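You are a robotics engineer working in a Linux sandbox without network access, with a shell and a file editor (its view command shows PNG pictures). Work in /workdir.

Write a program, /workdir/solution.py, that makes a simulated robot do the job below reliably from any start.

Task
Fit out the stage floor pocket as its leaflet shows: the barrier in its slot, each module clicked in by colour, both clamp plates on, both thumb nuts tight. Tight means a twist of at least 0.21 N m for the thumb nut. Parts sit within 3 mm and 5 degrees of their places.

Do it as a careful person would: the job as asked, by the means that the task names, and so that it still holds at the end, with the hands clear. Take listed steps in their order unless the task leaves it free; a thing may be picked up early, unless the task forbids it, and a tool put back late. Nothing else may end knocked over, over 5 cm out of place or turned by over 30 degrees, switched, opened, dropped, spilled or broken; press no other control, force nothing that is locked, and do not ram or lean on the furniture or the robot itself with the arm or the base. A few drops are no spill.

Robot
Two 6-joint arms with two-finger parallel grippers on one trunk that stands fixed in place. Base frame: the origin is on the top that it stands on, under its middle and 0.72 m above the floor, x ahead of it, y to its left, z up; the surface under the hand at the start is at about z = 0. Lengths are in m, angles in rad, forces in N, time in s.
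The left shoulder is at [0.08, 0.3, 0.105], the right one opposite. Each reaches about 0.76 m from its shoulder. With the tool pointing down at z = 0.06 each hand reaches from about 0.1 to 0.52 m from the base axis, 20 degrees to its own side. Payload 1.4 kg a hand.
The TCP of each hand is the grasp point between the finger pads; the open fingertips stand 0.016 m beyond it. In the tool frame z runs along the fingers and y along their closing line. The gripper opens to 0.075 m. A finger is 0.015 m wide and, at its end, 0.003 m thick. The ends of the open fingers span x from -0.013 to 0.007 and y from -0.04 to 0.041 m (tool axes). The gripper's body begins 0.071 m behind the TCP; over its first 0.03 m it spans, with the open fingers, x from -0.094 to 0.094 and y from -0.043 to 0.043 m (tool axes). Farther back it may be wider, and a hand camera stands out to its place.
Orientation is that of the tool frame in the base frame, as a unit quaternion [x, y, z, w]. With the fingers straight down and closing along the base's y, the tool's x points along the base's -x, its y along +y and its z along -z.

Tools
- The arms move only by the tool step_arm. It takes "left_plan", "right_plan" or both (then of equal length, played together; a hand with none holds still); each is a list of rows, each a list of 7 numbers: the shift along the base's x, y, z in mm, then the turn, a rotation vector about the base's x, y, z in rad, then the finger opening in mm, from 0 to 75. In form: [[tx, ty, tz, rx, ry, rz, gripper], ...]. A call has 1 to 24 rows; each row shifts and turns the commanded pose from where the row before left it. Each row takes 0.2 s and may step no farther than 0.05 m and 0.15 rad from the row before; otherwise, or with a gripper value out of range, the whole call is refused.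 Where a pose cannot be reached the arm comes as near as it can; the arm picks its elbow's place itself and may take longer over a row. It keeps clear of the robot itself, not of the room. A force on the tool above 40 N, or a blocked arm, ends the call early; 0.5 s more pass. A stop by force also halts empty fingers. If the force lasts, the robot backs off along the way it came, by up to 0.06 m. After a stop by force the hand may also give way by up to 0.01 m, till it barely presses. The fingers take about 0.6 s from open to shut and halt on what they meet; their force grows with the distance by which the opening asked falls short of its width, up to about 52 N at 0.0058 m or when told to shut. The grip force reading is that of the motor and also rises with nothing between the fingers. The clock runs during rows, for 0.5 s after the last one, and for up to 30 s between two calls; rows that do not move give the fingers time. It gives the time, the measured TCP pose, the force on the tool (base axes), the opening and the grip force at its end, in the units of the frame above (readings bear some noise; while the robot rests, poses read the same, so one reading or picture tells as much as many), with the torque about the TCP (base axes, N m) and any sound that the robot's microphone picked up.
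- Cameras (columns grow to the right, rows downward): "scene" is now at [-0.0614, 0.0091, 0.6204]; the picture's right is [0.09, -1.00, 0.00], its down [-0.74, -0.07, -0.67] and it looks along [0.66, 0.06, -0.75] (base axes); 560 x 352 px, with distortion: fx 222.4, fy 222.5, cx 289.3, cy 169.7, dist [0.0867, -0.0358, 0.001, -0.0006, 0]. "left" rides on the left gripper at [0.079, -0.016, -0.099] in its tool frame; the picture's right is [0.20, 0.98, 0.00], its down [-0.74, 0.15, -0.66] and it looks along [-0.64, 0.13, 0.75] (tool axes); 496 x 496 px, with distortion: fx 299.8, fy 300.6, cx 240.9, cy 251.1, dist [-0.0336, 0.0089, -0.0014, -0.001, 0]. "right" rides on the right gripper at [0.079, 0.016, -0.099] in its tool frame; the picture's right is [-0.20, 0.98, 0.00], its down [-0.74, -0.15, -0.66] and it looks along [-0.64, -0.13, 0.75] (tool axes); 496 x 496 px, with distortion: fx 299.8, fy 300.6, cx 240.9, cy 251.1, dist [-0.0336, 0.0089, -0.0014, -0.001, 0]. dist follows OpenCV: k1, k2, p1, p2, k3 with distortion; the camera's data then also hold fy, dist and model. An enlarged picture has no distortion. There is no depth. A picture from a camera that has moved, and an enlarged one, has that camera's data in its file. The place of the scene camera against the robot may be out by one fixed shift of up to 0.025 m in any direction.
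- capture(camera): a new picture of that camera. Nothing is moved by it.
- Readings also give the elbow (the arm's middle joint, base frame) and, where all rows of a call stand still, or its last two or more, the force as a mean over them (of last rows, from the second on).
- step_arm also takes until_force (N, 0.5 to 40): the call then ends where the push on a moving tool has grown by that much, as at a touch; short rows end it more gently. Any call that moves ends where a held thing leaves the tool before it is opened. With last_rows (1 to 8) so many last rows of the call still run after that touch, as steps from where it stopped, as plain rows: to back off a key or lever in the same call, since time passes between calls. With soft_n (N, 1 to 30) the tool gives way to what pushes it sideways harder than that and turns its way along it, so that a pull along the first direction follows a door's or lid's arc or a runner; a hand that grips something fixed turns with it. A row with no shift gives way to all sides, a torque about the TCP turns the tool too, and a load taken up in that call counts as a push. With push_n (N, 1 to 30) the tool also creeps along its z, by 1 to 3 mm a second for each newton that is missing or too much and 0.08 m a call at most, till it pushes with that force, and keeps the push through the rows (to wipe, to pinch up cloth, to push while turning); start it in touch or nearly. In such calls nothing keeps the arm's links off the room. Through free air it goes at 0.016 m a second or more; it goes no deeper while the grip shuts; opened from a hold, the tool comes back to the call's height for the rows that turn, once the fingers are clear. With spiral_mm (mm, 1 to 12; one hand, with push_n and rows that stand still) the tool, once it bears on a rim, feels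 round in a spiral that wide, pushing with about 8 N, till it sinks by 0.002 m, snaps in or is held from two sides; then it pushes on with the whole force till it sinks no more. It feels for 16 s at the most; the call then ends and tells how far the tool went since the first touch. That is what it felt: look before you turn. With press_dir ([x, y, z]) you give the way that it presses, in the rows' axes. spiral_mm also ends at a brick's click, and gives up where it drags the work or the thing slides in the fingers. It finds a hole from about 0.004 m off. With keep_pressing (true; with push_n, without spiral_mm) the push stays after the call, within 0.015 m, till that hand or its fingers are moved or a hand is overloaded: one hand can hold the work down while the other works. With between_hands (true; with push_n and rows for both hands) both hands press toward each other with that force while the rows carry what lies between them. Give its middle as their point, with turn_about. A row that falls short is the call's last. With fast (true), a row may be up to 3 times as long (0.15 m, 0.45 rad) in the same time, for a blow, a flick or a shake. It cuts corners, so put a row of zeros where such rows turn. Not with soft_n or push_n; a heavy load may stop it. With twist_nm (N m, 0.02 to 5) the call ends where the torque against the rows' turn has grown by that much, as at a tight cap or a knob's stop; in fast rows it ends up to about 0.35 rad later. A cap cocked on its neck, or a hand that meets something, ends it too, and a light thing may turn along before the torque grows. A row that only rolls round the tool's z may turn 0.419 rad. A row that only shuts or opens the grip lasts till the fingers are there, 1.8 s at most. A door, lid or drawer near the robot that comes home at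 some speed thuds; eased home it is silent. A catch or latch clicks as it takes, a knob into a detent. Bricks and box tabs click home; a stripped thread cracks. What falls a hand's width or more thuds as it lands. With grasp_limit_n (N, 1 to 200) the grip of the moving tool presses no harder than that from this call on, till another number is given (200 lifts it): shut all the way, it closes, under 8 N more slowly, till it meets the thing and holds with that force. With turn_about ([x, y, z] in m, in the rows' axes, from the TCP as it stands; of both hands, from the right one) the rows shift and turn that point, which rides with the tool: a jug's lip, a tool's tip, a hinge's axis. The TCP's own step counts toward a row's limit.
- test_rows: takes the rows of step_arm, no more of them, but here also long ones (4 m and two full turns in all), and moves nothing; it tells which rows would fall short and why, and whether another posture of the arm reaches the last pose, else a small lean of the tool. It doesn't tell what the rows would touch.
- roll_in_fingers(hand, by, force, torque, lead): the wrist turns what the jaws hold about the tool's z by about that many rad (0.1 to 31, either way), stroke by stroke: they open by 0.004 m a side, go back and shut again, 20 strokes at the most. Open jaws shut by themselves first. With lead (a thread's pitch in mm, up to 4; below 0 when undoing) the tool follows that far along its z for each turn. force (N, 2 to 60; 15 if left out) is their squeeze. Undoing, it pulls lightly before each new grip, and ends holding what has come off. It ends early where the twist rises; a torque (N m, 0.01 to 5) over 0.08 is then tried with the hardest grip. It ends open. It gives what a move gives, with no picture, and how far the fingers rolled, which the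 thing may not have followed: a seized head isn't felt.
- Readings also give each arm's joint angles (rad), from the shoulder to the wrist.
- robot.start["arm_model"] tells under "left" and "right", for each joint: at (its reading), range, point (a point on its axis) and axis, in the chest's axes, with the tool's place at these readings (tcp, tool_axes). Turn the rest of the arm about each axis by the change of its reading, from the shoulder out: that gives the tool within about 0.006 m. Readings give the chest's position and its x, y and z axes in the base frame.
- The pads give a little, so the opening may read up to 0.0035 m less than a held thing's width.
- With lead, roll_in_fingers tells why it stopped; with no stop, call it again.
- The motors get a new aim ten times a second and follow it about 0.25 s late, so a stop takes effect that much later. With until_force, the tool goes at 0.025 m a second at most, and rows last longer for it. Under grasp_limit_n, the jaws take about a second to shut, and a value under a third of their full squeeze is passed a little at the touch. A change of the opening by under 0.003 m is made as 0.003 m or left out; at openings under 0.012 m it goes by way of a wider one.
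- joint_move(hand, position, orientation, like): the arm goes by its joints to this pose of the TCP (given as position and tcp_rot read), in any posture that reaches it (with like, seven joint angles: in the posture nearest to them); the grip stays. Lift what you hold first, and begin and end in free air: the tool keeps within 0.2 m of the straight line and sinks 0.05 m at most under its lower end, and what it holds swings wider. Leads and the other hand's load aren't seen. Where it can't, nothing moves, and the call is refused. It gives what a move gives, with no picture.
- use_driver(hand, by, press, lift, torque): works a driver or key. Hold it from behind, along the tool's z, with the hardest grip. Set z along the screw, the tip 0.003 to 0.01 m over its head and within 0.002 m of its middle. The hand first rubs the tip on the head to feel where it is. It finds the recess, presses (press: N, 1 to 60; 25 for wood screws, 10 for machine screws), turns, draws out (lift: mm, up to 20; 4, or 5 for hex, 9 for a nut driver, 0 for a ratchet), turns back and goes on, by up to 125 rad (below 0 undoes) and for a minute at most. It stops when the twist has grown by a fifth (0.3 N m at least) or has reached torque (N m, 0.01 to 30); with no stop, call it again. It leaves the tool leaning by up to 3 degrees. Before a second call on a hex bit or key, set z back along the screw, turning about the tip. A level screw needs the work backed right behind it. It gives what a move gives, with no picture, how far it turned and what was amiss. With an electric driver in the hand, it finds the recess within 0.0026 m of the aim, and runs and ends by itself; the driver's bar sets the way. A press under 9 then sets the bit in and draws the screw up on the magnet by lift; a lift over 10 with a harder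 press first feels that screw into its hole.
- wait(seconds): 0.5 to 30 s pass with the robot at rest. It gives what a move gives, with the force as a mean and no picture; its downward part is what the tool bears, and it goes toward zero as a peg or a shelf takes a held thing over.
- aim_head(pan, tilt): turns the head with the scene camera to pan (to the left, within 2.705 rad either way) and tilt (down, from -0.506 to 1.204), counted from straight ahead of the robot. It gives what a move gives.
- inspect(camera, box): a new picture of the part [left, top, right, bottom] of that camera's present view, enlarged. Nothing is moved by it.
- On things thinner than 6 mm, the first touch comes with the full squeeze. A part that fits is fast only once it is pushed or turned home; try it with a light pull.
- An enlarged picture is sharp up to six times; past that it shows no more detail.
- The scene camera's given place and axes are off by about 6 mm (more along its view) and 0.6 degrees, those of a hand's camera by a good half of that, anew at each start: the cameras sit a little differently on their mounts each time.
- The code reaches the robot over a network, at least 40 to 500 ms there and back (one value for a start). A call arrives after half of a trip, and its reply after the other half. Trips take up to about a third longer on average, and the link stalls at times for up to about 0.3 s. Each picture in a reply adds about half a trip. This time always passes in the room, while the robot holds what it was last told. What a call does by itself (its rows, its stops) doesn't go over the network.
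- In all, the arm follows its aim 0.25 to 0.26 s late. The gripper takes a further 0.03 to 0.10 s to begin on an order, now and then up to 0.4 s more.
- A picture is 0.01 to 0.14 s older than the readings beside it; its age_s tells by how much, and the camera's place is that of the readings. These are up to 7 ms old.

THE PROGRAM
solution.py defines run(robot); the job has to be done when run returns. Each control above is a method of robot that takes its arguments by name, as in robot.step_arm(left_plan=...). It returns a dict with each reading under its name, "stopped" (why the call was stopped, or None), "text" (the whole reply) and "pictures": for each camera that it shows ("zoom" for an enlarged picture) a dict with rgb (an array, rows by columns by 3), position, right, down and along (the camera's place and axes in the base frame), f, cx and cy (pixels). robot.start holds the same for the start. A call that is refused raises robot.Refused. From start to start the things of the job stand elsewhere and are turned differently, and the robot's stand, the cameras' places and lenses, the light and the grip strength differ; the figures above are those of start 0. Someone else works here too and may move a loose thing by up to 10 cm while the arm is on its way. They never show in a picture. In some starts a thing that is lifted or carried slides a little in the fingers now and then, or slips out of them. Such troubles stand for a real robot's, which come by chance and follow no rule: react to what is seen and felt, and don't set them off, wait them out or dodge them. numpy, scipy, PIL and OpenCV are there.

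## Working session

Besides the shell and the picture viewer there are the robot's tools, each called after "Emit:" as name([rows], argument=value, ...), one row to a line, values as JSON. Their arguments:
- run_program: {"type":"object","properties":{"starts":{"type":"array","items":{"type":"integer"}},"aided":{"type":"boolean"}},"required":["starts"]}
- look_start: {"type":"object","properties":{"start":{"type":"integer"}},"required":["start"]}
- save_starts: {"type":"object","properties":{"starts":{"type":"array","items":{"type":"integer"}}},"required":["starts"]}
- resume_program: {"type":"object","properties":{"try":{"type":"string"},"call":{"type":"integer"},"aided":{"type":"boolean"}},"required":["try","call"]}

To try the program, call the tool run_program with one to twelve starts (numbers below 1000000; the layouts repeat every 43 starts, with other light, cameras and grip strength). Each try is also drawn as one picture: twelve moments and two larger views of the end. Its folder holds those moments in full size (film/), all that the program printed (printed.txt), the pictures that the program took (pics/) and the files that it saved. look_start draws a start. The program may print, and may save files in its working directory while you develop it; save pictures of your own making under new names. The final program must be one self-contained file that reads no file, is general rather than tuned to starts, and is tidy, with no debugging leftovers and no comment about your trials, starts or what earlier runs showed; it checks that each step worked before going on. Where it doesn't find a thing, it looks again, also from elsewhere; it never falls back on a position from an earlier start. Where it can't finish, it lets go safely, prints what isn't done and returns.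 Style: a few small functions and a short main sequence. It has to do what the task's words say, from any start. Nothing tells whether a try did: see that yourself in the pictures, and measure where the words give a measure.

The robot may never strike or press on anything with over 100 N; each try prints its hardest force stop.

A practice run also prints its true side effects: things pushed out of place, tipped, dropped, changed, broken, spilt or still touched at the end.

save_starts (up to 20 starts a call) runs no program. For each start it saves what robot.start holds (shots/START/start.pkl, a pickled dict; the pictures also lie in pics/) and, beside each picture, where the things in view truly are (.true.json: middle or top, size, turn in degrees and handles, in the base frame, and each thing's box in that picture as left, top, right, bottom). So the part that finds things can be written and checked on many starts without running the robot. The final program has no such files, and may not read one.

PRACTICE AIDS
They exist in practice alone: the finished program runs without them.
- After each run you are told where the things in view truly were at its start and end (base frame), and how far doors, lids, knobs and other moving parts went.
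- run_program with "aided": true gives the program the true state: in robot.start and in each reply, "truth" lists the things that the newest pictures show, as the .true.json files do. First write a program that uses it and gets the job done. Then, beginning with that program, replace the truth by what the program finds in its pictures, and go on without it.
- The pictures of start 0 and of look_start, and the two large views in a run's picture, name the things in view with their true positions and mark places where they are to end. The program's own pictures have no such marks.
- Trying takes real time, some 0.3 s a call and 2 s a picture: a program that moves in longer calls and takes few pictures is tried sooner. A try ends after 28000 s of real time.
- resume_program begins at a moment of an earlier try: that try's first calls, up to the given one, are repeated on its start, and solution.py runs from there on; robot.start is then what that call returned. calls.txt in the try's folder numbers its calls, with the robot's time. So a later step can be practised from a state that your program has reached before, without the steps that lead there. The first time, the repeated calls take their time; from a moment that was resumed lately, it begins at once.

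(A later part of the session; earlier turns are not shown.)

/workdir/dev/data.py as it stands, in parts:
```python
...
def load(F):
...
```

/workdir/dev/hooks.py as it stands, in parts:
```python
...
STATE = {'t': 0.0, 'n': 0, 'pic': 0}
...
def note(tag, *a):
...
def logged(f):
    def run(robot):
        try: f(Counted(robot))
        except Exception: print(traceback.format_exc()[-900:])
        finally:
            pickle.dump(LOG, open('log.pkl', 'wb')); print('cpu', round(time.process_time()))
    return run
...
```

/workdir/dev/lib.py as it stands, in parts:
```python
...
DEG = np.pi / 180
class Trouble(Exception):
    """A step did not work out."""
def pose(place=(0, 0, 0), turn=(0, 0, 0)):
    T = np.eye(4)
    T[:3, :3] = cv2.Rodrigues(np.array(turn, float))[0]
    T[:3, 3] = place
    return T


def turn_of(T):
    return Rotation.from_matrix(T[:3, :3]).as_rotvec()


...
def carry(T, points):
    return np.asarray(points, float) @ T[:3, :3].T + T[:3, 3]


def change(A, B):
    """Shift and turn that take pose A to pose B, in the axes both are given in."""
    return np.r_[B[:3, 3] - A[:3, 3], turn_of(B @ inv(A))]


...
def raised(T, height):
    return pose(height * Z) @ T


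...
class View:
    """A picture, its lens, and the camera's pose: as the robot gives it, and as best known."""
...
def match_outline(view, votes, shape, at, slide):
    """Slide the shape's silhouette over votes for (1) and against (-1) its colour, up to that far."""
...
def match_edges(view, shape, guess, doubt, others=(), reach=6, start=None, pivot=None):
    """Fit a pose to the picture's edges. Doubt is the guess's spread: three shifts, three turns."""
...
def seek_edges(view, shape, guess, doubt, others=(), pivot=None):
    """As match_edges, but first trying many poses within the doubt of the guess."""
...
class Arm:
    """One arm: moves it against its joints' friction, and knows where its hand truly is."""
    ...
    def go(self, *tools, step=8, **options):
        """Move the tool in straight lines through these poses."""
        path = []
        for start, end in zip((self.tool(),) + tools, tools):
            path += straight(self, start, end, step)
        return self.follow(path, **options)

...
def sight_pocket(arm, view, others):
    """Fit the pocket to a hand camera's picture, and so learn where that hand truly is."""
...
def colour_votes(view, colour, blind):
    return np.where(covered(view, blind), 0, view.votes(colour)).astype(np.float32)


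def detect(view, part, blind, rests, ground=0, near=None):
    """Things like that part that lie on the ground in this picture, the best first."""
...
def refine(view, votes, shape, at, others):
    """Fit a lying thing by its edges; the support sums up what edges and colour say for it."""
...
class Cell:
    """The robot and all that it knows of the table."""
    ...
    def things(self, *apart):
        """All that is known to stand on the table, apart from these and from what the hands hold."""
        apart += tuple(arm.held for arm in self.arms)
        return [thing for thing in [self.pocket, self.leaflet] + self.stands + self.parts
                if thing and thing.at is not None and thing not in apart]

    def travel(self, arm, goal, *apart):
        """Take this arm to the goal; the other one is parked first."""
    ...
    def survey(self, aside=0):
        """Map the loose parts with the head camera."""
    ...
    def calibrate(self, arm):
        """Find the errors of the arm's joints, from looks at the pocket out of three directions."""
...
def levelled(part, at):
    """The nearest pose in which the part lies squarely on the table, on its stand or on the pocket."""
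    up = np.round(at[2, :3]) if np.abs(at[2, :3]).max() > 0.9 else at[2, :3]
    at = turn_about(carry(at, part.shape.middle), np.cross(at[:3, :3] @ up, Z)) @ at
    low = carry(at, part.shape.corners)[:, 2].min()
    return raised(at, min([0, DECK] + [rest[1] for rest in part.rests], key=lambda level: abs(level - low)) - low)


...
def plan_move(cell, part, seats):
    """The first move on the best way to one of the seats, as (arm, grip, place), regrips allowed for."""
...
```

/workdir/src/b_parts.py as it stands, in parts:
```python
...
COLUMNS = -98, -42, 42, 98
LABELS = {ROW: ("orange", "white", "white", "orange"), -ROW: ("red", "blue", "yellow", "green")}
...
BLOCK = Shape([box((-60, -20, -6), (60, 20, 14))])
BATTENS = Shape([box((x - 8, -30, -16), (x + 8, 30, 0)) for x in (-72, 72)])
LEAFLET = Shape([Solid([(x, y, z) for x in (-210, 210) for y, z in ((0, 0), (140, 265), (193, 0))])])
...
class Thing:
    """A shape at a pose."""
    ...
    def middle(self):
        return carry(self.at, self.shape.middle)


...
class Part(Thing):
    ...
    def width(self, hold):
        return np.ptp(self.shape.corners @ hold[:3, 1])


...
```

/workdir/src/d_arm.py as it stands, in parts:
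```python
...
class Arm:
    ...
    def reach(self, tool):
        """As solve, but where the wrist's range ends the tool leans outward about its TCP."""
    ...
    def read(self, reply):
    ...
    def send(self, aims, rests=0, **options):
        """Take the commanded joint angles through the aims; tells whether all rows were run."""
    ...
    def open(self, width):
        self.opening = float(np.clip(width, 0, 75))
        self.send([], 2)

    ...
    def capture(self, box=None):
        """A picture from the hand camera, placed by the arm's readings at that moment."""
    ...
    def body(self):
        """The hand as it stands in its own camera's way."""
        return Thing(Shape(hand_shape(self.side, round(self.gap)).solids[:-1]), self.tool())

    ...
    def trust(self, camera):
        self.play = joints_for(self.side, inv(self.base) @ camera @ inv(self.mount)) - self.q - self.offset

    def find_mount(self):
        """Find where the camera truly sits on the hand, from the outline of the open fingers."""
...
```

```bash
cd /workdir && cat src/e_way.py src/f_find.py src/g_cell.py
```

```text
# ---------------------------------------------------------------- finding the way

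def clearance(arm, q, things, gap=None, enough=30):
    """The least distance from the hand, and from what it holds, to the things, the robot and the table."""
    tool = arm.tool(q)
    bodies = [Thing(hand_shape(arm.side, round(arm.opening if gap is None else gap)), tool)]
    if arm.held:
        bodies.append(Thing(arm.held.shape, tool @ arm.grasp))
    upper_arm = Thing(UPPER_ARM, arm.base @ links(arm.side, q + arm.offset)[0])
    for body in bodies:
        enough = min(enough, carry(body.at, body.shape.corners)[:, 2].min())
        for thing in things + arm.fixtures() + [upper_arm]:
            if norm(body.middle() - thing.middle()) < body.shape.radius + thing.shape.radius + enough:
                enough = min(enough, gap_between(body, thing, max(enough, 1)))
    return enough


def straight(arm, start, end, step=8):
    """Joint angles along a straight move of the tool."""
    whole = change(start, end)
    count = int(max(norm(whole[:3]), 150 * norm(whole[3:])) / step) + 1
    return [arm.reach(moved(start, whole * share)) for share in np.arange(1, count + 1) / count]


def way_out(arm, q, height, radius):
    """Joint angles from q on: straight up to that height, then in to that distance from the arm's foot."""
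    start = arm.tool(q)
    over = raised(start, max(height - start[2, 3], 0))
    out = (over[:3, 3] - arm.foot()) * (1, 1, 0)
    inside = pose(-unit(out) * max(norm(out) - radius, 0)) @ over
    return [q] + [q for a, b in ((start, over), (over, inside)) if norm(a - b) > 1 for q in straight(arm, a, b, 20)]


def route(arm, start, goal, things):
    """A way for the joints to the goal: up, across and down, as low and as direct as is safe."""
    tight = min(clearance(arm, q, things) for q in (start, goal))
    found = []
    for radius, height in itertools.product((900, 330, 230), (0, 90, 120, 150, 190, 250)):
        out, back = way_out(arm, start, height, radius), way_out(arm, goal, height, radius)
        across = list(np.linspace(out[-1], back[-1], int(np.abs(back[-1] - out[-1]).max() / 0.08) + 2))
        room = 20
        for q in across:
            room = room if room < 0 else min(room, clearance(arm, q, things, enough=20))
        if room >= 3 and all(clearance(arm, q, things, enough=8) > min(tight - 2, 5) for q in out + back):
            found.append((room, -len(found), out[1:-1] + across + back[-2::-1]))
            if room >= 20:
                break
    if not found:
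        raise Trouble("there is no free way")
    note("route", arm.name, max(found)[0], radius, height)  #dev
    return max(found)[2]


def pointing_down(place, bearing):
    """The tool's pose with the fingers straight down and the camera on that side."""
    return pose(place, bearing * Z) @ pose(turn=np.pi * X)
# ---------------------------------------------------------------- finding things

def sight_pocket(arm, view, others):
    """Fit the pocket to a hand camera's picture, and so learn where that hand truly is."""
    others = others + [arm.body()]
    eye = view.at[:3, 3]
    if not arm.sightings:
        rough = find_pocket(view, (0, 0), 70, np.arange(-9, 10, 3) * DEG).at
        doubt = np.r_[4, 4, 7, np.array([2.5, 2.5, 1.5]) * DEG]
        found = seek_edges(view, POCKET, rough, doubt, others)
    elif len(arm.sightings) < 3:
        found = seek_edges(view, POCKET, np.eye(4), arm.doubt(), others, eye)
    else:
        found = match_edges(view, POCKET, np.eye(4), arm.doubt(), others, 7, pivot=eye)
    note("pocket", arm.name, found.support, found.count, change(view.at, inv(found.at) @ view.at) * [1, 1, 1, 57, 57, 57])  #dev
    if found.support < 0.6 or found.count < 60:
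        return False
    view.at = inv(found.at) @ view.at
    arm.learn(view.at)
    return True


def deck_tint(view, others):
    """The colour cast of a picture, from the pocket's grey top."""
    points = np.array([(x, y, DECK) for x in (-125, -70, 70, 125) for y in (-60, -40, -10, 10, 40, 70)], float)
    pixels = view.pixels(points)
    pixels = pixels[view.within(pixels) & ~hidden(view, points, others)]
    grey = np.median(sample(view.rgb, pixels[None])[0], axis=0)
    return grey / grey.mean()


def resting_poses(shape, rests, place):
    """The ways in which the shape may lie with its middle over that place."""
    for tip, height, repeat in rests:
        for yaw in np.arange(0, repeat, 15 if shape.radius < 50 else 6) * DEG:
            at = pose(turn=yaw * Z) @ pose(turn=tip * DEG * X) @ pose(-shape.middle)
            yield pose(place + Z * (height - carry(at, shape.corners)[:, 2].min())) @ at


def colour_votes(view, colour, blind):
    return np.where(covered(view, blind), 0, view.votes(colour)).astype(np.float32)


def detect(view, part, blind, rests, ground=0, near=None):
    """Things like that part that lie on the ground in this picture, the best first."""
    shape, votes = part.shape, colour_votes(view, part.colour, blind)
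    mask = cv2.morphologyEx((votes > 0).astype(np.uint8), cv2.MORPH_OPEN, np.ones((2, 2)))
    _, _, stats, centres = cv2.connectedComponentsWithStats(mask)
    found = []
    for (*_, width, height, area), centre in zip(stats[1:], centres[1:]):
        place = view.on_level(centre, ground + 15) - 15 * Z
        scale = view.scale(place)
        slide = min(max(width, height) / scale / 2, 150)
        away = norm(place[:2]) - 520 if near is None else norm(place[:2] - near[:2])
        if area > 0.12 * shape.area * scale ** 2 and away < 130 + slide:
            tries = [match_outline(view, votes, shape, at, slide) for at in resting_poses(shape, rests, place)]
            tries = sorted(tries, key=lambda m: -m.support)[:24 if shape.blanks else 4]
            found += [refine(view, votes, shape, m.at, blind) for m in tries if m.support > 0.15]
    best = []
    for match in sorted(found, key=lambda m: -m.support):
        if all(norm(carry(match.at, shape.middle) - carry(m.at, shape.middle)) > shape.radius for m in best):
            best.append(match)
    return best


def refine(view, votes, shape, at, others):
    """Fit a lying thing by its edges; the support sums up what edges and colour say for it."""
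    doubt = 4, 4, 2, 0.4 * DEG, 0.4 * DEG, min(4 / shape.radius, 10 * DEG)
    at = match_outline(view, votes, shape, at, 12).at
    fit = match_edges(view, shape, at, doubt, others, int(np.clip(5 * view.scale(at[:3, 3]), 4, 9)))
    usual = len(shape.edges(np.array([300, 400, 900])))
    edges = (2 * fit.support - 1) * fit.count / usual
    flaws = sum(blotches(view, fit.at @ side, others) for side in shape.blanks)
    return Match(fit.at, (edges + match_outline(view, votes, shape, fit.at, 0).support) / 2 - flaws, fit.count)


def blotches(view, side, others):
    """How far the square round the origin of that frame falls short of being blank."""
    points = carry(side, np.stack(np.meshgrid(range(-12, 13, 2), range(-12, 13, 2), [0]), -1)[:, :, 0])
    pixels, flat = view.pixels(points), points.reshape(-1, 3)
    if unit(view.at[:3, 3] - side[:3, 3]) @ side[:3, 2] < 0.45 or hidden(view, flat[::6], others).any():
        return 0
    light = sample(view.rgb, pixels).max(2)
    dips = 1 - (light + 25) / (cv2.medianBlur(light, 5) + 25)
    return min(np.clip(dips - 0.1, 0, 0.2).sum() / 3, 0.4)


def find_leaflet(view, blind):
    """The leaflet's pose, from where its white sheet meets the table behind the pocket."""
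    votes = colour_votes(view, "white", blind)
    tries = [match_outline(view, votes, LEAFLET, pose((0, 165, 0), yaw * DEG * Z), 220)
             for yaw in range(-30, 31, 3)]
    tries = [match_outline(view, votes, LEAFLET, m.at, 40) for m in tries]
    return max(tries, key=lambda m: m.support)
# ---------------------------------------------------------------- the workplace

class Cell:
    """The robot and all that it knows of the table."""

    def __init__(self, robot):
        self.robot, self.pocket, self.leaflet, self.stands = robot, Thing(POCKET, np.eye(4)), None, []
        self.base = inv(self.locate_pocket())
        self.arms = [Arm(robot, name, self.base) for name in SIDES]
        modules = [Module(WHITE_MODULE if colour == "white" else MODULE, colour)
                   for colour in sorted(sum(LABELS.values(), ()))]
        self.parts = ([Barrier(BARRIER, "red")] + modules
                      + [Nut(NUT, "purple") for _ in LABELS] + [Plate(PLATE, "dark") for _ in LABELS])
        self.overview = None

    def locate_pocket(self):
        """The pocket's pose in the robot's base frame."""
        for pan in 0, 0.6, -0.6:
            self.robot.aim_head(pan=pan, tilt=0.9)
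            view = View(self.robot.capture(camera="scene")["pictures"]["scene"])
            rough = find_pocket(view, (400, 0), 450, np.arange(0, 360, 4) * DEG)
            found = seek_edges(view, POCKET, rough.at, (4, 4, 8, 0.01, 0.01, 0.03))
            if found.support > 0.6:
                return pose(found.at[:3, 3] * (1, 1, 0), turn_of(found.at)[2] * Z)
        raise Trouble("the pocket is not to be seen")

    def things(self, *apart):
        """All that is known to stand on the table, apart from these and from what the hands hold."""
        apart += tuple(arm.held for arm in self.arms)
        return [thing for thing in [self.pocket, self.leaflet] + self.stands + self.parts
                if thing and thing.at is not None and thing not in apart]

    def travel(self, arm, goal, *apart):
        """Take this arm to the goal; the other one is parked first."""
        for other in self.arms:
            if other is not arm and goal is not PARKED:
                self.park(other)
        path = route(arm, arm.q, goal, self.things(*apart))
        arm.play = np.zeros(6)
        if not arm.follow(path):
            raise Trouble("the arm was stopped on its way")

    def park(self, arm):
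        if np.abs(arm.q - PARKED).max() > 0.15:
            self.travel(arm, PARKED)

    def photograph(self, aside=0):
        """An enlarged picture of the table from the head camera, placed by the pocket in it."""
        ahead = carry(inv(self.base), (aside, -40, 0)) + 60 * X
        self.robot.aim_head(pan=float(np.arctan2(ahead[1], ahead[0])), tilt=float(np.arctan2(620, norm(ahead))))
        whole = View(self.robot.capture(camera="scene")["pictures"]["scene"])
        whole.at = self.base @ whole.given
        corners = whole.pixels(oblong(aside, -60, 0, 1040, 640))
        low, high = corners.min(0).clip(0, whole.size), corners.max(0).clip(0, whole.size)
        tile = np.round(whole.focal[0] / 10) * np.array([8, 5])
        starts = [np.linspace(a, b - c, int((b - a - 8) / (c - 8)) + 1) for a, b, c in zip(low, high, tile)]
        boxes = [np.r_[start, start + tile].astype(int).tolist() for start in itertools.product(*starts)]
        view = View(stitch([self.robot.inspect(camera="scene", box=box)["pictures"]["zoom"] for box in boxes]))
        view.at = self.base @ view.given
        others = [part for part in self.parts if part.seat is not None] + self.robot_body()
        found = seek_edges(view, POCKET, np.eye(4), (6, 6, 6, 0.009, 0.009, 0.009), others, view.at[:3, 3])
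        note("overview", len(boxes), found.support, found.at)  #dev
        if found.support > 0.5:
            view.at = inv(found.at) @ view.at
        view.tint = self.overview.tint if self.overview else deck_tint(view, others)
        return view

    def robot_body(self):
        return self.arms[0].fixtures() + [limb for arm in self.arms for limb in arm.limbs()]

    def survey(self, aside=0):
        """Map the loose parts with the head camera."""
        for arm in self.arms:
            self.park(arm)
        view = self.overview = self.photograph(aside)
        blind = [self.pocket] + self.robot_body() + [part for part in self.parts if part.seat is not None]
        self.leaflet = self.leaflet or Thing(LEAFLET, find_leaflet(view, blind).at)
        blind.append(self.leaflet)
        loose = sorted((part for part in self.parts if part.seat is None), key=lambda part: part.colour not in PAINTS)
        for _, alike in itertools.groupby(loose, str):
            alike = list(alike)
            found = [match for match in detect(view, alike[0], blind, alike[0].rests) if match.support > 0.48]
            for part, match in itertools.zip_longest(alike, found[:len(alike)]):
                part.at = match and levelled(part, match.at)
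                note("found", part, match and match.support, part.at)  #dev
                if match:
                    blind.append(part)
                    if part.stand and all(norm((part.at - stand.at)[:2, 3]) > 60 for stand in self.stands):
                        self.stands.append(Thing(part.stand, part.at))

    def calibrate(self, arm):
        """Find the errors of the arm's joints, from looks at the pocket out of three directions."""
        toward = np.arctan2(*arm.foot()[1::-1])
        for swing, height in (0, 150), (-1, 170), (1, 130), (-0.5, 190), (0.5, 160):
            place = carry(pose(turn=toward * Z), (50 + 60 * np.cos(swing), 60 * np.sin(swing), height))
            if len(arm.sightings) < 3:
                try:
                    self.travel(arm, arm.reach(pointing_down(place, toward + swing)))
                except Trouble:
                    continue
                view = arm.capture()
                if sight_pocket(arm, view, self.things(self.pocket)):
                    arm.tint = deck_tint(view, self.things(self.pocket) + [arm.body()])
        if not arm.sightings:
            raise Trouble(f"the {arm.name} hand's camera does not find the pocket")

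    def free_spots(self):
        """Places on bare table, each with the room round it."""
        places = np.array([(x, y, 0) for x in range(-540, 541, 45) for y in range(-400, 101, 40)], float)
        pixels = self.overview.pixels(places[:, None] + circle(0, 0, 0, 35, 8))
        wood = (sample(self.overview.votes("wood"), pixels) > -0.5) & self.overview.within(pixels)
        things = self.things() + self.arms[0].fixtures()
        room = np.min([thing.shape.distance(carry(inv(thing.at), places + 10 * Z)) for thing in things], axis=0)
        keep = (wood.mean(1) > 0.7) & (room > 45)
        return places[keep], room[keep]


def levelled(part, at):
    """The nearest pose in which the part lies squarely on the table, on its stand or on the pocket."""
    up = np.round(at[2, :3]) if np.abs(at[2, :3]).max() > 0.9 else at[2, :3]
    at = turn_about(carry(at, part.shape.middle), np.cross(at[:3, :3] @ up, Z)) @ at
    low = carry(at, part.shape.corners)[:, 2].min()
    return raised(at, min([0, DECK] + [rest[1] for rest in part.rests], key=lambda level: abs(level - low)) - low)


# ---------------------------------------------------------------- choosing grips

def strain(arm, tools):
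    """For tool poses: a cost that grows toward the joints' limits and is endless beyond them."""
    q = arm.solve(tools)
    spare = np.minimum(q - LOW, HIGH - q) / (0.3, 0.3, 0.3, 0.15, 0.3, 0.25)
    return np.where((spare > 0).all(-1), (np.clip(1 - spare, 0, 1) ** 2).sum(-1) * 3, np.inf)


def plan_move(cell, part, seats):
    """The first move on the best way to one of the seats, as (arm, grip, place), regrips allowed for."""
    spots, room = cell.free_spots()
    lying = [part.at] if part.at[2, 2] < 0.9 else []
    turns = [pose(turn=yaw * DEG * Z) @ pose(turn=turn_of(at)) @ pose(-part.shape.middle)
             for at in [np.eye(4)] + lying for yaw in range(0, 360, 30)]
    turns = np.array([raised(at, -carry(at, part.shape.corners)[:, 2].min()) for at in turns])
    places = np.vstack([[part.at], seats] + [pose(spot) @ turns for spot in spots])
    fits = slice(1, 1 + len(seats))
    holds = np.array(part.grips + part.shifts)
    tools = places[:, None] @ holds
    lifts = np.r_[20, [part.lift] * len(seats), [20] * (len(places) - 1 - len(seats))]
    over = tools + lifts[:, None, None, None] * np.outer((0, 0, 1, 0), (0, 0, 0, 1))
    cost = np.array([np.maximum(strain(arm, tools), strain(arm, over)) for arm in cell.arms])
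    cost += np.where(tools[..., 2, 2] < -0.6, 2 * (1 + tools[..., 2, 2]), np.inf)
    cost[:, fits, len(part.grips):] = np.inf
    cost[:, fits] += 15 * (1 + tools[fits, :, 2, 2])
    cost[:, fits.stop:] += (np.repeat(30 / room, len(turns)) + norm((places - seats[0])[fits.stop:, :2, 3], axis=1) / 500)[:, None]
    checked = set()
    for _ in range(400):
        moves = cheapest_moves(cost, fits)
        ends = [(side, place, hold) for side, hold, *both in moves for place in both]
        fresh = [end for end in ends if end not in checked]
        if not moves:
            break
        if not fresh:
            side, hold, _, place = moves[0]
            note("plan", part, len(checked), [(m[0], m[1], round(cost[m[0], m[2], m[1]] + cost[m[0], m[3], m[1]], 1)) for m in moves])  #dev
            return cell.arms[side], holds[hold], places[place]
        for side, place, hold in fresh:
            arm, gap = cell.arms[side], part.width(holds[hold]) + 12
            others = cell.things(part, *([cell.pocket] if place in range(fits.start, fits.stop) else []))
            spare = min(clearance(arm, arm.solve(T[place, hold]), others, gap, enough=12) for T in (tools, over))
            cost[side, place, hold] += np.inf if spare < 2.5 else 12 / spare - 1
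            checked.add((side, place, hold))
    raise Trouble(f"no grip gets the {part} to its seat")


def cheapest_moves(cost, fits):
    """The cheapest chain of moves (side, hold, from, to) from place 0 to a seat; cost is [side, place, hold]."""
    left = np.full(cost.shape[1], np.inf)
    left[fits] = 0
    onward = []
    for _ in range(4):
        onward.append(cost + left[:, None])
        left = np.minimum(left, 8 + (cost + onward[-1].min(1, keepdims=True)).min((0, 2)))
    moves, place = [], 0
    while np.isfinite(left[place]) and left[place] > 0:
        after = onward.pop()
        side, hold = np.unravel_index((cost[:, place] + after.min(1)).argmin(), after[:, 0].shape)
        moves.append((side, hold, place, after[side, :, hold].argmin()))
        place = moves[-1][3]
    return moves
```

```bash
cd /workdir && cat build.py dev/hooks.py dev/data.py dev/t17.py dev/survey.py mont.py; ls runs; ls runs/009_start0
```

```text
import sys,glob,re
arg=sys.argv[1] if len(sys.argv)>1 else None
text='\n\n'.join(open(f).read().strip('\n')+'\n' for f in sorted(glob.glob('/workdir/src/*.py')))
if arg=='final':
    text=''.join(l for l in text.splitlines(True) if not l.rstrip().endswith('#dev'))
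else:
    text+='\n\n'+open('/workdir/dev/hooks.py').read()
    open('/workdir/dev/lib.py','w').write(text)
    if arg=='lib': sys.exit()
    if arg: text+='\n\n'+open(arg).read()
open('/workdir/solution.py','w').write(text)
import pickle, time, traceback
np.set_printoptions(precision=2, suppress=True, linewidth=170)
LOG = []
TXT = []
STATE = {'t': 0.0, 'n': 0, 'pic': 0}
def fmt(a):
    if isinstance(a, np.ndarray) and a.shape == (4, 4): return str(np.r_[a[:3, 3], turn_of(a) / DEG].round(1))
    if isinstance(a, float): return f'{a:.2f}'
    return str(a)
def note(tag, *a):
    if tag == 'call':
        arm, start, aim, n, options = a
        r = arm.reply
        LOG.append(('call', arm.name, start.copy(), np.array(aim), arm.q.copy(), n, options, r['text'], r.get('truth')))
        odd = [l for l in r['text'].split('\n') if not l.startswith(('time', 'left_', 'right_', 'chest', 'head', 'left joints', 'right joints', 'truth'))]
        if odd or r['stopped']: note('reply', arm.name, r['stopped'], odd)
    elif tag == 'view':
        arm, reply = a
        LOG.append(('view', arm.name, STATE['pic'], dict(q=arm.q.copy(), lead=arm.lead.copy(), gap=arm.gap, tool=arm.tool(), mount=arm.mount, base=arm.base, grasp=arm.grasp), reply.get('truth')))
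    elif tag == 'data':
        LOG.append(('data', STATE['pic']) + a)
    else:
        TXT.append(f"{STATE['n']:d} p{STATE['pic']:d} {STATE['t']:.0f}s {tag} " + ' '.join(fmt(x) for x in a))
        with open('notes.txt', 'a') as f: f.write(TXT[-1] + '\n')
class Counted:
    def __init__(self, robot): self.r = robot; self.start = robot.start; self.Refused = robot.Refused
    def __getattr__(self, name):
        def call(**kw):
            r = getattr(self.r, name)(**kw)
            STATE['n'] += 1; STATE['pic'] += name in ('capture', 'inspect'); STATE['t'] = r.get('time', STATE['t']); STATE['truth'] = r.get('truth') or STATE.get('truth')
            return r
        return call
def logged(f):
    def run(robot):
        try: f(Counted(robot))
        except Exception: print(traceback.format_exc()[-900:])
        finally:
            pickle.dump(LOG, open('log.pkl', 'wb')); print('cpu', round(time.process_time()))
    return run
def load_pic(folder, n):
    import glob, json
    f = sorted((g for g in glob.glob(f'{folder}/pics/*.png') if '/000_' not in g), key=lambda g: int(g.split('/')[-1].split('_')[0]))[n - 1]
    p = json.load(open(f[:-3] + 'json')); p['rgb'] = cv2.imread(f)[:, :, ::-1].copy()
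    return p
def draw(view, shape, at, others=(), col=(0, 255, 0), im=None, k=2):
    if im is None: im = cv2.resize(view.rgb.clip(0, 255).astype(np.uint8), None, fx=k, fy=k, interpolation=cv2.INTER_CUBIC)
    for p in shown_edges(view, shape, at, others)[1]:
        cv2.circle(im, tuple(np.round(((p + .5) * k - .5) * 16).astype(int)), 14, col, -1, cv2.LINE_AA, 4)
    return im
if 'run' in globals(): run = logged(run)
from lib import *
import glob,json
FOLDERS=sorted(glob.glob('/workdir/runs/009_start*'),key=lambda f:int(f.split('start')[-1]))
def load(F):
    L=pickle.load(open(F+'/log.pkl','rb')); s=int(F.split('start')[-1]); S=pickle.load(open(f'/workdir/shots/{s}/start.pkl','rb'))
    D=dict(s=s,S=S,F=F,tiles=[],views=[],truth={})
    view=None
    def add(T):
        for t in T or []: D['truth'][(t['name'],round(t['centre'][0],2),round(t['centre'][1],2))]=t
    for e in L:
        if e[0]=='view': view=e; add(e[4])
        if e[0]=='data':
            if e[2]=='scene': D['scene']=load_pic(F,e[1]); D['P']=e[4]; add(e[3])
            elif e[2]=='tile': D['tiles'].append(load_pic(F,e[1]))
            else: D['views'].append(dict(kind=e[2],arm=e[3],goal=e[4],t=e[5] if len(e)>5 else None,pic=load_pic(F,e[1]),**view[3]))
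    D['truth']=list(D['truth'].values())
    p=[t for t in D['truth'] if t['name']=='floor pocket'][0]
    D['Ptrue']=pose((p['centre'][0]*1000,p['centre'][1]*1000,0),p['yaw']*DEG*Z)
    return D
class Replay:
    def __init__(self,S): self.start=S; self.next=None
    def capture(self,camera): return {'pictures':{camera:self.next or self.start['pictures'][camera]}}
def arms_of(D):
    R=Replay(D['S']); arms={n:Arm(R,n,inv(D['P'])) for n in SIDES}
    for a in arms.values(): a.find_mount()
    return R,arms
def replay_view(R,a,v):
    R.next=v['pic']; a.q=v['q']; a.play=np.zeros(6); return a.capture()
def scene_of(D):
    v=View(stitch(D['tiles'])); v.at=inv(D['P'])@v.given
    m=seek_edges(v,POCKET,np.eye(4),[5,5,5,.008,.008,.008],pivot=v.at[:3,3]); v.at=inv(m.at)@v.at
    return v,m
def tpos(D,t): return carry(inv(D['Ptrue']),np.array(t['centre'])*1000)
def cls(t):
    n=t['name']
    return n.split()[0] if 'module' in n else {'thumb nut':'purple','clamp plate':'dark','red barrier':'barrier'}.get(n)
KINDS=[(WHITE_MODULE if c=='white' else MODULE,c) for c in ('red','blue','yellow','green','orange','white')]+[(NUT,'purple'),(PLATE,'dark'),(BARRIER,'red')]
def kind_of(t):
    c=cls(t)
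    return None if not c else (BARRIER,'red') if c=='barrier' else (NUT,c) if c=='purple' else (PLATE,c) if c=='dark' else (WHITE_MODULE if c=='white' else MODULE,c)
def compare(D,t,shape,at):
    p=tpos(D,t); tilt=np.degrees(np.arccos(np.clip(at[2,2],-1,1)))
    per={MODULE:90,WHITE_MODULE:90,NUT:60}.get(shape,180)
    yaw=np.degrees(np.arctan2(at[1,0],at[0,0])+turn_of(D['Ptrue'])[2])
    return np.r_[carry(at,shape.middle)-p,(yaw-t['yaw']+per/2)%per-per/2,tilt-t['tilt']]
def leaflet_true(D):
    t=[t for t in D['truth'] if 'leaflet' in t['name']][0]
    return inv(D['Ptrue'])@pose((t['centre'][0]*1000,t['centre'][1]*1000,0),t['yaw']*DEG*Z)@pose((0,-96,0))
import sys;sys.path[:0]=['/workdir/dev','/workdir']
from data import *
import os
def fake_cell(F):
    f=f'/tmp/cell{F[-2:]}.pkl'; D=load(F)
    c=Cell.__new__(Cell); Cell.locate_pocket=lambda s:D['P']; Cell.__init__(c,Replay(D['S']))
    for a in c.arms: a.q=PARKED.copy()
    v,m=scene_of(D); v.tint=deck_tint(v,[]); c.overview=v
    if os.path.exists(f):
        ats,c.leaflet,c.stands=pickle.load(open(f,'rb'))
        for p,at in zip(c.parts,ats): p.at=at
    else:
        c.photograph=lambda aside:v; c.survey(); pickle.dump(([p.at for p in c.parts],c.leaflet,c.stands),open(f,'wb'))
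    return c
def seats_for(shape,x,y,z,n): return [pose((x,y,z),k*2*np.pi/n*Z) for k in range(n)]
if __name__=='__main__':
  for F in FOLDERS:
    c=fake_cell(F); TXT.clear(); t0=time.time()
    jobs=[('red barrier',0,0,20,2)]+[(col+' module',x,y,20,4) for y in LABELS for x,col in zip(COLUMNS,LABELS[y])]+[('dark plate',0,y,56,2) for y in LABELS]+[('purple nut',0,y,63,12) for y in LABELS]
    out=[]
    for name,x,y,z,n in jobs:
        P=[p for p in c.parts if str(p)==name and p.seat is None and p.at is not None]
        if not P: out.append(name+' missing'); continue
        p=min(P,key=lambda p:norm(p.at[:2,3]-(x,y))); S=seats_for(p.shape,x,y,z,n)
        try: plan_move(c,p,S); out.append(TXT[-1].split('plan ')[1].replace('np.int64','').replace('np.float64','').replace('(','').replace('), ',',').replace(')','').replace(' module',''))
        except Trouble as e: out.append('FAIL '+name)
        p.at=p.seat=S[0]
    print(F[-7:],round(time.time()-t0),' | '.join(out))
def truth_things(T, W):
    out=[]
    for t in T:
        n=t['name']; c=np.array(t['centre'])*1000
        out.append((n, carry(W,c), t))
    return out
def myrun(robot):
    arms=[Arm(robot,n) for n in SIDES]
    v=View(robot.start['pictures']['scene']); m=find_pocket(v); m=seek_edges(v,POCKET,m.at,[4,4,8,.01,.01,.03])
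    P=pose((*m.at[:2,3],0),turn_of(m.at)[2]*Z); W=inv(P)
    for a in arms: a.base=W; a.find_mount()
    c=carry(P,(0,-40,0)); robot.aim_head(pan=float(np.arctan2(c[1],c[0]+60)),tilt=float(np.arctan2(620,norm(c[:2]+(60,0)))))
    things=[Thing(POCKET,np.eye(4))]
    for a in arms: travel(a,PARKED,things)
    r=robot.capture(camera='scene'); note('data','scene',r.get('truth'),P)
    T=r['truth']
    L=[t for t in T+robot.start['truth'] if 'leaflet' in t['name']]
    things.append(Thing(LEAFLET,W@pose((L[0]['centre'][0]*1000,L[0]['centre'][1]*1000,0),L[0]['yaw']*DEG*Z)@pose((0,-96,0)) if L else pose((0,125,0))))
    v=View(r['pictures']['scene']); v.at=W@v.given
    pts=v.pixels(np.array([(-480,200,0),(480,200,0),(-480,-100,0),(480,-100,0),(-250,-330,0),(250,-330,0),(0,330,0)],float))
    lo=pts.min(0).clip(0,v.size); hi=pts.max(0).clip(0,v.size); w=np.round(v.focal[0]*.75/8)*np.array([8,5])
    n=np.ceil((hi-lo-8)/(w-8)).astype(int); note('px',lo,hi,w,n)
    for top in np.linspace(lo[1],hi[1]-w[1],n[1]):
        for left in np.linspace(lo[0],hi[0]-w[0],n[0]):
            robot.inspect(camera='scene',box=[int(left),int(top),int(left)+int(w[0]),int(top)+int(w[1])]); note('data','tile')
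    for a in arms:
        B=carry(W,(60,300*a.side,0)); b=np.arctan2(B[1],B[0])
        for db,h,back in ((0,150,90),(-1.0,170,60),(1.0,140,60)):
            d=np.array([np.cos(b+db),np.sin(b+db),0]); d0=unit(B*[1,1,0])
            q=a.reach(pointing_down(d*back+d0*30+h*Z,b+db))
            try: travel(a,q,things)
            except Trouble as e: note('trouble',e); continue
            a.capture(); note('data','pocketview',a.name,q)
        mine=[t for t in T if ('module' in t['name'] or 'nut' in t['name'] or t['name'] in('clamp plate','red barrier')) and (carry(W,np.array(t['centre'])*1000)[0]*a.side<0)]
        for t in mine:
            c=carry(W,np.array(t['centre'])*1000); d=B-c
            if not 170<norm(d[:2])<520: continue
            q=a.reach(pointing_down((c[0],c[1],c[2]+85),np.arctan2(d[1],d[0])+np.random.default_rng(int(abs(c[0]))).uniform(-1.2,1.2)))
            try: travel(a,q,things)
            except Trouble as e: note('trouble',e); continue
            a.capture(); note('data','hover',a.name,q,t)
        travel(a,PARKED,things)
    robot.aim_head(pan=2.5,tilt=0.)
run=logged(myrun)
import sys
from PIL import Image
def mont(files,out,cols=2,scale=1.0):
    ims=[Image.open(f).convert('RGB') if isinstance(f,str) else Image.fromarray(f) for f in files]
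    ims=[i.resize((int(i.width*scale),int(i.height*scale)),Image.LANCZOS) for i in ims]
    w=max(i.width for i in ims);h=max(i.height for i in ims)
    rows=(len(ims)+cols-1)//cols
    M=Image.new('RGB',(w*cols,h*rows))
    for k,i in enumerate(ims): M.paste(i,((k%cols)*w,(k//cols)*h))
    M.save(out)
if __name__=='__main__':
    mont(sys.argv[4:],sys.argv[1],int(sys.argv[2]),float(sys.argv[3]))
002_start1
003_start0
004_start0
005_start0
005_start2
005_start4
006_start0
007_start1
007_start9
008_start7
009_start0
009_start11
009_start12
009_start14
009_start15
009_start2
009_start3
009_start5
009_start7
009_start9
calls.txt
film
film.png
log.pkl
notes.txt
pics
printed.txt
solution.py
```

View /workdir/start0/pics/000_scene.png

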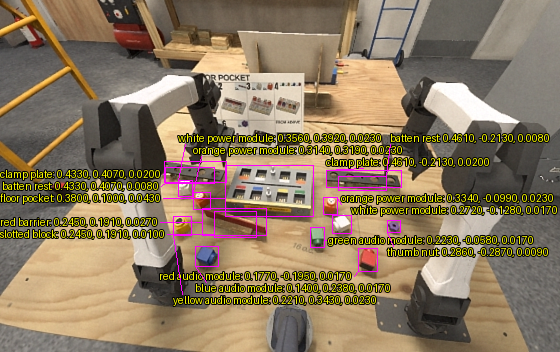

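```bash
cd /workdir && cat > src/h_hand.py <<'EOF'
# ---------------------------------------------------------------- taking and laying down

def apart(first, second, shape):
    """How far the shape's farthest corner moves between two poses."""
    return norm(carry(first, shape.corners) - carry(second, shape.corners), axis=1).max()


def spot(cell, arm, part):
    """Find the loose part with the hand camera, and place the hand by it."""
    view = arm.capture()
    blind = [arm.body()] + [thing for thing in cell.things(part) if thing not in cell.stands]
    votes = colour_votes(view, part.colour, blind)
    found = refine(view, votes, part.shape, match_outline(view, votes, part.shape, part.at, 20).at, blind)
    if found.support < 0.6:
        others = detect(view, part, blind, part.rests + part.falls, near=part.middle())
        note("detect", found.support, [round(m.support, 2) for m in others])  #dev
        found = max([found] + [m for m in others if m.support > found.support + 0.1], key=lambda m: m.support)
    doubt = 4, 4, 4, 0.8 * DEG, 0.8 * DEG, 4 / part.shape.radius
    fit = match_edges(view, part.shape, found.at, doubt, blind, 4)
    note("spot", part, found.support, fit.support, fit.count, change(part.at, fit.at) * [1, 1, 1, 57, 57, 57])  #dev
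    if found.support < 0.35:
        part.at = None
        raise Trouble(f"the {part} is not where it was seen")
    at = levelled(part, fit.at)
    shift = part.middle() - carry(at, part.shape.middle)
    part.at = pose(shift * (1, 1, 0)) @ at if norm(shift) < 15 else at
    arm.trust(part.at @ inv(fit.at) @ view.at)


def check_grasp(cell, arm, view, slack=1.0):
    """Find in the picture how the part lies between the fingers."""
    part, tool = arm.held, arm.tool()
    doubt = np.kron(np.eye(2), tool[:3, :3]) * (3 * slack, 1, 3 * slack, DEG, 4 * slack * DEG, DEG)
    fit = seek_edges(view, part.shape, tool @ arm.grasp, doubt, [arm.body()], tool[:3, 3])
    note("grasp", part, fit.support, fit.count, arm.gap, change(arm.grasp, inv(tool) @ fit.at) * [1, 1, 1, 57, 57, 57])  #dev
    if fit.support > 0.5:
        arm.grasp = inv(tool) @ fit.at
    part.at = tool @ arm.grasp
    return fit.support > 0.5


def pick(cell, part, seats):
    """Take the part by a grip that leads toward one of the seats; gives the arm and the part's next place."""
    for _ in range(4):
        arm, hold, place = plan_move(cell, part, seats)
        planned = part.at
        arm.opening = min(part.width(hold) + 24, 75)
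        cell.travel(arm, arm.reach(raised(part.at @ hold, 60)))
        spot(cell, arm, part)
        if apart(planned, part.at, part.shape) < 10:
            arm.go(raised(part.at @ hold, 25))
            spot(cell, arm, part)
            if apart(planned, part.at, part.shape) < 12:
                break
    else:
        raise Trouble(f"the {part} does not stay where it is seen")
    arm.go(part.at @ hold)
    miss = change(part.at @ hold, arm.tool())
    note("at grip", miss * [1, 1, 1, 57, 57, 57])  #dev
    if miss[2] > 6:
        raise Trouble(f"something is in the way of the {part}")
    arm.open(0)
    note("closed", arm.gap, part.width(hold), arm.reply[arm.name + "_finger_force"])  #dev
    if abs(arm.gap + 1.5 - part.width(hold)) > 4:
        raise Trouble(f"the fingers missed the {part}")
    arm.held, arm.grasp = part, inv(arm.tool()) @ part.at
    arm.grasp[:3, 3] -= Y * (carry(arm.grasp, part.shape.middle) @ Y)
    arm.go(raised(arm.tool(), 40))
    check_grasp(cell, arm, arm.capture())
    return arm, place


def let_go(arm, margin=16):
    """Open the fingers and lift them clear."""
    part = arm.held
    if part:
        part.at = arm.tool() @ arm.grasp
    arm.held = None
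    arm.open(arm.gap + margin)
    arm.go(raised(arm.tool(), 45))


def lay_down(cell, arm, place):
    part = arm.held
    cell.travel(arm, arm.reach(raised(place, 25) @ inv(arm.grasp)))
    check_grasp(cell, arm, arm.capture())
    arm.go(raised(place, 8) @ inv(arm.grasp), raised(place, -9) @ inv(arm.grasp), step=3, free=False)
    note("laid", change(place, arm.tool() @ arm.grasp) * [1, 1, 1, 57, 57, 57])  #dev
    arm.send([arm.q], 1)
    let_go(arm, 22)
    part.at = levelled(part, part.at)
EOF
cat >> dev/hooks.py <<'EOF'
D57 = np.array([1, 1, 1, 57.3, 57.3, 57.3])
def checkpoint(cell, name):
    S = dict(base=cell.base, leaflet=cell.leaflet and cell.leaflet.at, stands=[(s.shape is BLOCK, s.at) for s in cell.stands],
             parts=[(p.at, p.seat) for p in cell.parts], overview=dict(cell.overview.__dict__, rgb=cell.overview.rgb.astype(np.uint8)),
             arms=[dict({k: v for k, v in a.__dict__.items() if k not in ('robot', 'reply')}, held=a.held and cell.parts.index(a.held)) for a in cell.arms])
    pickle.dump(S, open(f'cp_{name}.pkl', 'wb')); note('CHECKPOINT', name)
def restore(robot, path):
    S = pickle.load(open(path, 'rb')); keep = Cell.locate_pocket, Arm.__init__
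    Cell.locate_pocket = lambda s: inv(S['base']); Arm.__init__ = lambda s, r, n, b: setattr(s, 'robot', r)
    cell = Cell(robot); Cell.locate_pocket, Arm.__init__ = keep
    cell.leaflet = Thing(LEAFLET, S['leaflet']); cell.stands = [Thing(BLOCK if b else BATTENS, at) for b, at in S['stands']]
    for p, (at, seat) in zip(cell.parts, S['parts']): p.at, p.seat = at, seat
    cell.overview = View.__new__(View); cell.overview.__dict__.update(S['overview']); cell.overview.rgb = cell.overview.rgb.astype(np.float32)
    for a, d in zip(cell.arms, S['arms']):
        a.__dict__.update(d); a.held = None if d['held'] is None else cell.parts[d['held']]
    return cell
def true_of(cell, part):
    """nearest true thing: middle in the pocket frame, yaw, tilt"""
    T = STATE.get('truth') or []
    P = [t for t in T if t['name'] == 'floor pocket']
    if P: STATE['P'] = pose((P[0]['centre'][0] * 1000, P[0]['centre'][1] * 1000, 0), P[0]['yaw'] * DEG * Z)
    W = inv(STATE['P']) if 'P' in STATE else cell.base
    word = type(part).__name__.lower()
    C = [(carry(W, np.array(t['centre']) * 1000), t) for t in T if word in t['name'] and (word != 'module' or part.colour in t['name'])]
    if not C: return None
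    c, t = min(C, key=lambda e: norm(e[0] - part.middle()))
    return np.r_[c, (t['yaw'] + turn_of(W)[2] / DEG + 45) % 90 - 45, t['tilt']].round(1)
EOF
cat > dev/x1.py <<'EOF'
def seats_for(x,y,z,n): return [pose((x,y,z),k*2*np.pi/n*Z) for k in range(n)]
def align(cell,arm,seat,tag):
    view=arm.capture(); part=arm.held
    part.at=arm.tool()@arm.grasp
    sight_pocket(arm,view,cell.things(cell.pocket)+[part])
    check_grasp(cell,arm,view,.5)
    e=change(seat,part.at); t=true_of(cell,part)
    note('ALIGN',tag,e*D57,'true',None if t is None else t-np.r_[carry(seat,part.shape.middle),0,0],'est mid',part.middle()-carry(seat,part.shape.middle))
    return e
def raw(arm,rows,**o):
    arm.read(arm.robot.step_arm(**{arm.name+'_plan':[[*map(float,r),float(arm.opening)] for r in rows]},**o))
    note('call',arm,arm.q,arm.q,len(rows),o)
def insert(cell,arm,seat):
    part=arm.held
    cell.travel(arm,arm.reach(raised(seat,45)@inv(arm.grasp)))
    align(cell,arm,seat,'high')
    arm.go(raised(seat,27)@inv(arm.grasp))
    for k in range(3):
        e=align(cell,arm,seat,f'low{k}')
        if np.abs(e[:2]).max()<1.5: break
        arm.go(raised(seat,27)@inv(arm.grasp))
    arm.go(raised(seat,10)@inv(arm.grasp),step=3,free=False)
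    e=align(cell,arm,seat,'down')
    if e[2]>15:
        raw(arm,[np.zeros(6)]*4,push_n=10,spiral_mm=5,press_dir=[0,0,-1])
        note('after spiral',change(seat,arm.tool()@arm.grasp)*D57,arm.force)
        e=align(cell,arm,seat,'spiral')
    for f in 8,15,22,28:
        raw(arm,[np.zeros(6)]*8,push_n=f,press_dir=[0,0,-1])
        note('after push',f,change(seat,arm.tool()@arm.grasp)*D57,arm.force)
        if 'click' in arm.reply['text']: break
    align(cell,arm,seat,'pushed')
    q=arm.q.copy(); raw(arm,[np.zeros(6)]*3); note('rest',(arm.q-q)/DEG,arm.force)
    arm.lead=np.zeros(6)
    let_go(arm,10)
    arm.capture(); note('END',true_of(cell,part))
    part.at=part.seat=seat
def myrun(robot):
    cell=Cell(robot)
    for a in cell.arms: a.find_mount()
    cell.survey()
    for a in cell.arms: cell.calibrate(a)
    checkpoint(cell,'cal')
    done=0
    for y in LABELS:
        for x,col in zip(COLUMNS,LABELS[y]):
            P=[p for p in cell.parts if str(p)==col+' module' and p.seat is None and p.at is not None]
            if not P or done>=3: continue
            part=min(P,key=lambda p:norm(p.at[:2,3]-(x,y))); S=seats_for(x,y,20,4); done+=1
            for k in range(4):
                arm,place=pick(cell,part,S)
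                if place[2,3]>15 and norm(place[:2,3]-(x,y))<1:
                    checkpoint(cell,f'held{done}'); insert(cell,arm,place); break
                lay_down(cell,arm,place)
run=logged(myrun)
EOF
python3 build.py dev/x1.py && python3 -c "import solution"
```

```text
(no output)
```

Emit:
run_program(starts=[0,3,5], aided=true)

```text
start 0: the program ran to its end; ended at 284 s after 137 calls; force stops 2, the hardest at 84 N; side effects: none; picture: runs/010_start0/film.png
truly, at the start (base frame, m): red barrier middle [0.245, 0.191, 0.027], turned -102.0 degrees; clamp plate middle [0.433, 0.407, 0.02], turned -95.0 degrees; clamp plate middle [0.461, -0.213, 0.02], turned -90.0 degrees; red audio module middle [0.177, -0.195, 0.017], turned -16.0 degrees; blue audio module middle [0.14, 0.238, 0.017], turned -103.0 degrees; yellow audio module middle [0.221, 0.343, 0.023], turned -49.0 degrees; green audio module middle [0.223, -0.058, 0.017], turned -171.0 degrees; orange power module middle [0.314, 0.319, 0.023], turned -128.0 degrees; white power module middle [0.272, -0.128, 0.017], turned 121.0 degrees; white power module middle [0.356, 0.392, 0.023], turned -74.0 degrees; orange power module middle [0.334, -0.099, 0.023], turned -100.0 degrees; thumb nut middle [0.286, -0.287, 0.009], turned -169.0 degrees; batten rest middle [0.461, -0.213, 0.008], turned -90.0 degrees; batten rest middle [0.433, 0.407, 0.008], turned -95.0 degrees; slotted block middle [0.245, 0.191, 0.01], turned -102.0 degrees; floor pocket middle [0.38, 0.1, 0.043], turned -90.0 degrees
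truly, at the end (base frame, m): red barrier middle [0.245, 0.191, 0.027], turned -102.0 degrees; clamp plate middle [0.433, 0.407, 0.02], turned -95.0 degrees; clamp plate middle [0.461, -0.213, 0.02], turned -90.0 degrees; red audio module middle [0.177, -0.195, 0.017], turned -16.0 degrees; blue audio module middle [0.14, 0.238, 0.017], turned -103.0 degrees; green audio module middle [0.223, -0.058, 0.017], turned -171.0 degrees; orange power module middle [0.42, 0.199, 0.06], turned 0.0 degrees; white power module middle [0.422, 0.058, 0.055], turned -90.0 degrees; white power module middle [0.423, 0.142, 0.055], turned -90.0 degrees; orange power module middle [0.334, -0.099, 0.023], turned -100.0 degrees; thumb nut middle [0.253, 0.472, 0.009], turned 85.0 degrees; thumb nut middle [0.286, -0.287, 0.009], turned -169.0 degrees; floor pocket middle [0.38, 0.1, 0.043], turned -90.0 degrees; slotted block middle [0.245, 0.191, 0.01], turned -102.0 degrees; floor pocket leaflet middle [0.645, 0.222, 0.133], turned -84.0 degrees; batten rest middle [0.461, -0.213, 0.008], turned -90.0 degrees
cpu 25

start 3: the program ran to its end; ended at 407 s after 172 calls; force stops 3, the hardest at 82 N; side effects: none; picture: runs/010_start3/film.png
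truly, at the start (base frame, m): red barrier middle [0.209, -0.01, 0.027], turned -78.0 degrees; clamp plate middle [0.468, 0.277, 0.02], turned -89.0 degrees; clamp plate middle [0.433, -0.325, 0.02], turned -89.0 degrees; red audio module middle [0.303, -0.297, 0.017], turned 69.0 degrees; blue audio module middle [0.21, 0.161, 0.017], turned 37.0 degrees; yellow audio module middle [0.23, 0.31, 0.023], turned -61.0 degrees; green audio module middle [0.196, -0.198, 0.017], turned -58.0 degrees; orange power module middle [0.26, 0.229, 0.017], turned 5.0 degrees; white power module middle [0.367, -0.286, 0.023], turned -78.0 degrees; white power module middle [0.328, 0.259, 0.017], turned -103.0 degrees; orange power module middle [0.366, -0.187, 0.017], turned -118.0 degrees; thumb nut middle [0.25, 0.374, 0.009], turned 119.0 degrees; thumb nut middle [0.191, -0.353, 0.009], turned 124.0 degrees; batten rest middle [0.433, -0.325, 0.008], turned -89.0 degrees; batten rest middle [0.468, 0.277, 0.008], turned -89.0 degrees; floor pocket middle [0.38, 0.0, 0.043], turned -90.0 degrees
truly, at the end (base frame, m): red barrier middle [0.209, -0.01, 0.027], turned -78.0 degrees; clamp plate middle [0.468, 0.277, 0.02], turned -89.0 degrees; clamp plate middle [0.433, -0.325, 0.02], turned -89.0 degrees; red audio module middle [0.303, -0.297, 0.017], turned 69.0 degrees; blue audio module middle [0.21, 0.161, 0.017], turned 37.0 degrees; yellow audio module middle [0.23, 0.31, 0.023], turned -61.0 degrees; green audio module middle [0.196, -0.198, 0.017], turned -58.0 degrees; orange power module middle [0.426, 0.098, 0.05], turned 90.0 degrees; white power module middle [0.422, -0.042, 0.055], turned -90.0 degrees; white power module middle [0.425, 0.042, 0.05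], turned -90.0 degrees; orange power module middle [0.366, -0.187, 0.017], turned -118.0 degrees; thumb nut middle [0.25, 0.374, 0.009], turned 119.0 degrees; thumb nut middle [0.191, -0.353, 0.009], turned 124.0 degrees; floor pocket middle [0.38, 0.0, 0.043], turned -90.0 degrees; floor pocket leaflet middle [0.644, -0.039, 0.133], turned -100.0 degrees; slotted block middle [0.209, -0.01, 0.01], turned -78.0 degrees
cpu 26

start 5: the program ran to its end; ended at 337 s after 152 calls; force stops 2, the hardest at 67 N; side effects: fp case is still touched; picture: runs/010_start5/film.png
truly, at the start (base frame, m): red barrier middle [0.231, 0.018, 0.027], turned -93.0 degrees; clamp plate middle [0.455, 0.29, 0.02], turned -90.0 degrees; clamp plate middle [0.464, -0.321, 0.02], turned -97.0 degrees; red audio module middle [0.321, -0.383, 0.017], turned 101.0 degrees; blue audio module middle [0.178, 0.162, 0.017], turned 26.0 degrees; yellow audio module middle [0.195, 0.253, 0.017], turned 3.0 degrees; green audio module middle [0.3, -0.215, 0.017], turned -5.0 degrees; orange power module middle [0.319, 0.204, 0.023], turned -109.0 degrees; white power module middle [0.381, -0.298, 0.023], turned -97.0 degrees; white power module middle [0.359, 0.28, 0.017], turned -70.0 degrees; orange power module middle [0.377, -0.206, 0.017], turned -59.0 degrees; thumb nut middle [0.299, 0.341, 0.009], turned 23.0 degrees; thumb nut middle [0.308, -0.321, 0.009], turned -13.0 degrees; batten rest middle [0.455, 0.29, 0.008], turned -90.0 degrees; batten rest middle [0.464, -0.321, 0.008], turned -97.0 degrees; floor pocket middle [0.38, 0.0, 0.043], turned -90.0 degrees
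truly, at the end (base frame, m): red barrier middle [0.232, 0.018, 0.027], turned -93.0 degrees; clamp plate middle [0.455, 0.29, 0.02], turned -90.0 degrees; clamp plate middle [0.464, -0.321, 0.02], turned -97.0 degrees; blue audio module middle [0.178, 0.162, 0.017], turned 26.0 degrees; yellow audio module middle [0.195, 0.253, 0.017], turned 3.0 degrees; green audio module middle [0.3, -0.215, 0.017], turned -5.0 degrees; orange power module middle [0.425, 0.099, 0.051], turned -90.0 degrees; white power module middle [0.425, -0.043, 0.052], turned -90.0 degrees; white power module middle [0.425, 0.042, 0.05], turned 0.0 degrees; orange power module middle [0.377, -0.206, 0.017], turned -59.0 degrees; thumb nut middle [0.299, 0.341, 0.009], turned 23.0 degrees; thumb nut middle [0.308, -0.321, 0.009], turned -13.0 degrees; floor pocket middle [0.38, 0.0, 0.043], turned -90.0 degrees; floor pocket leaflet middle [0.611, 0.055, 0.133], turned -86.0 degrees; slotted block middle [0.232, 0.018, 0.01], turned -92.0 degrees; batten rest middle [0.464, -0.321, 0.008], turned -97.0 degrees
cpu 23
```

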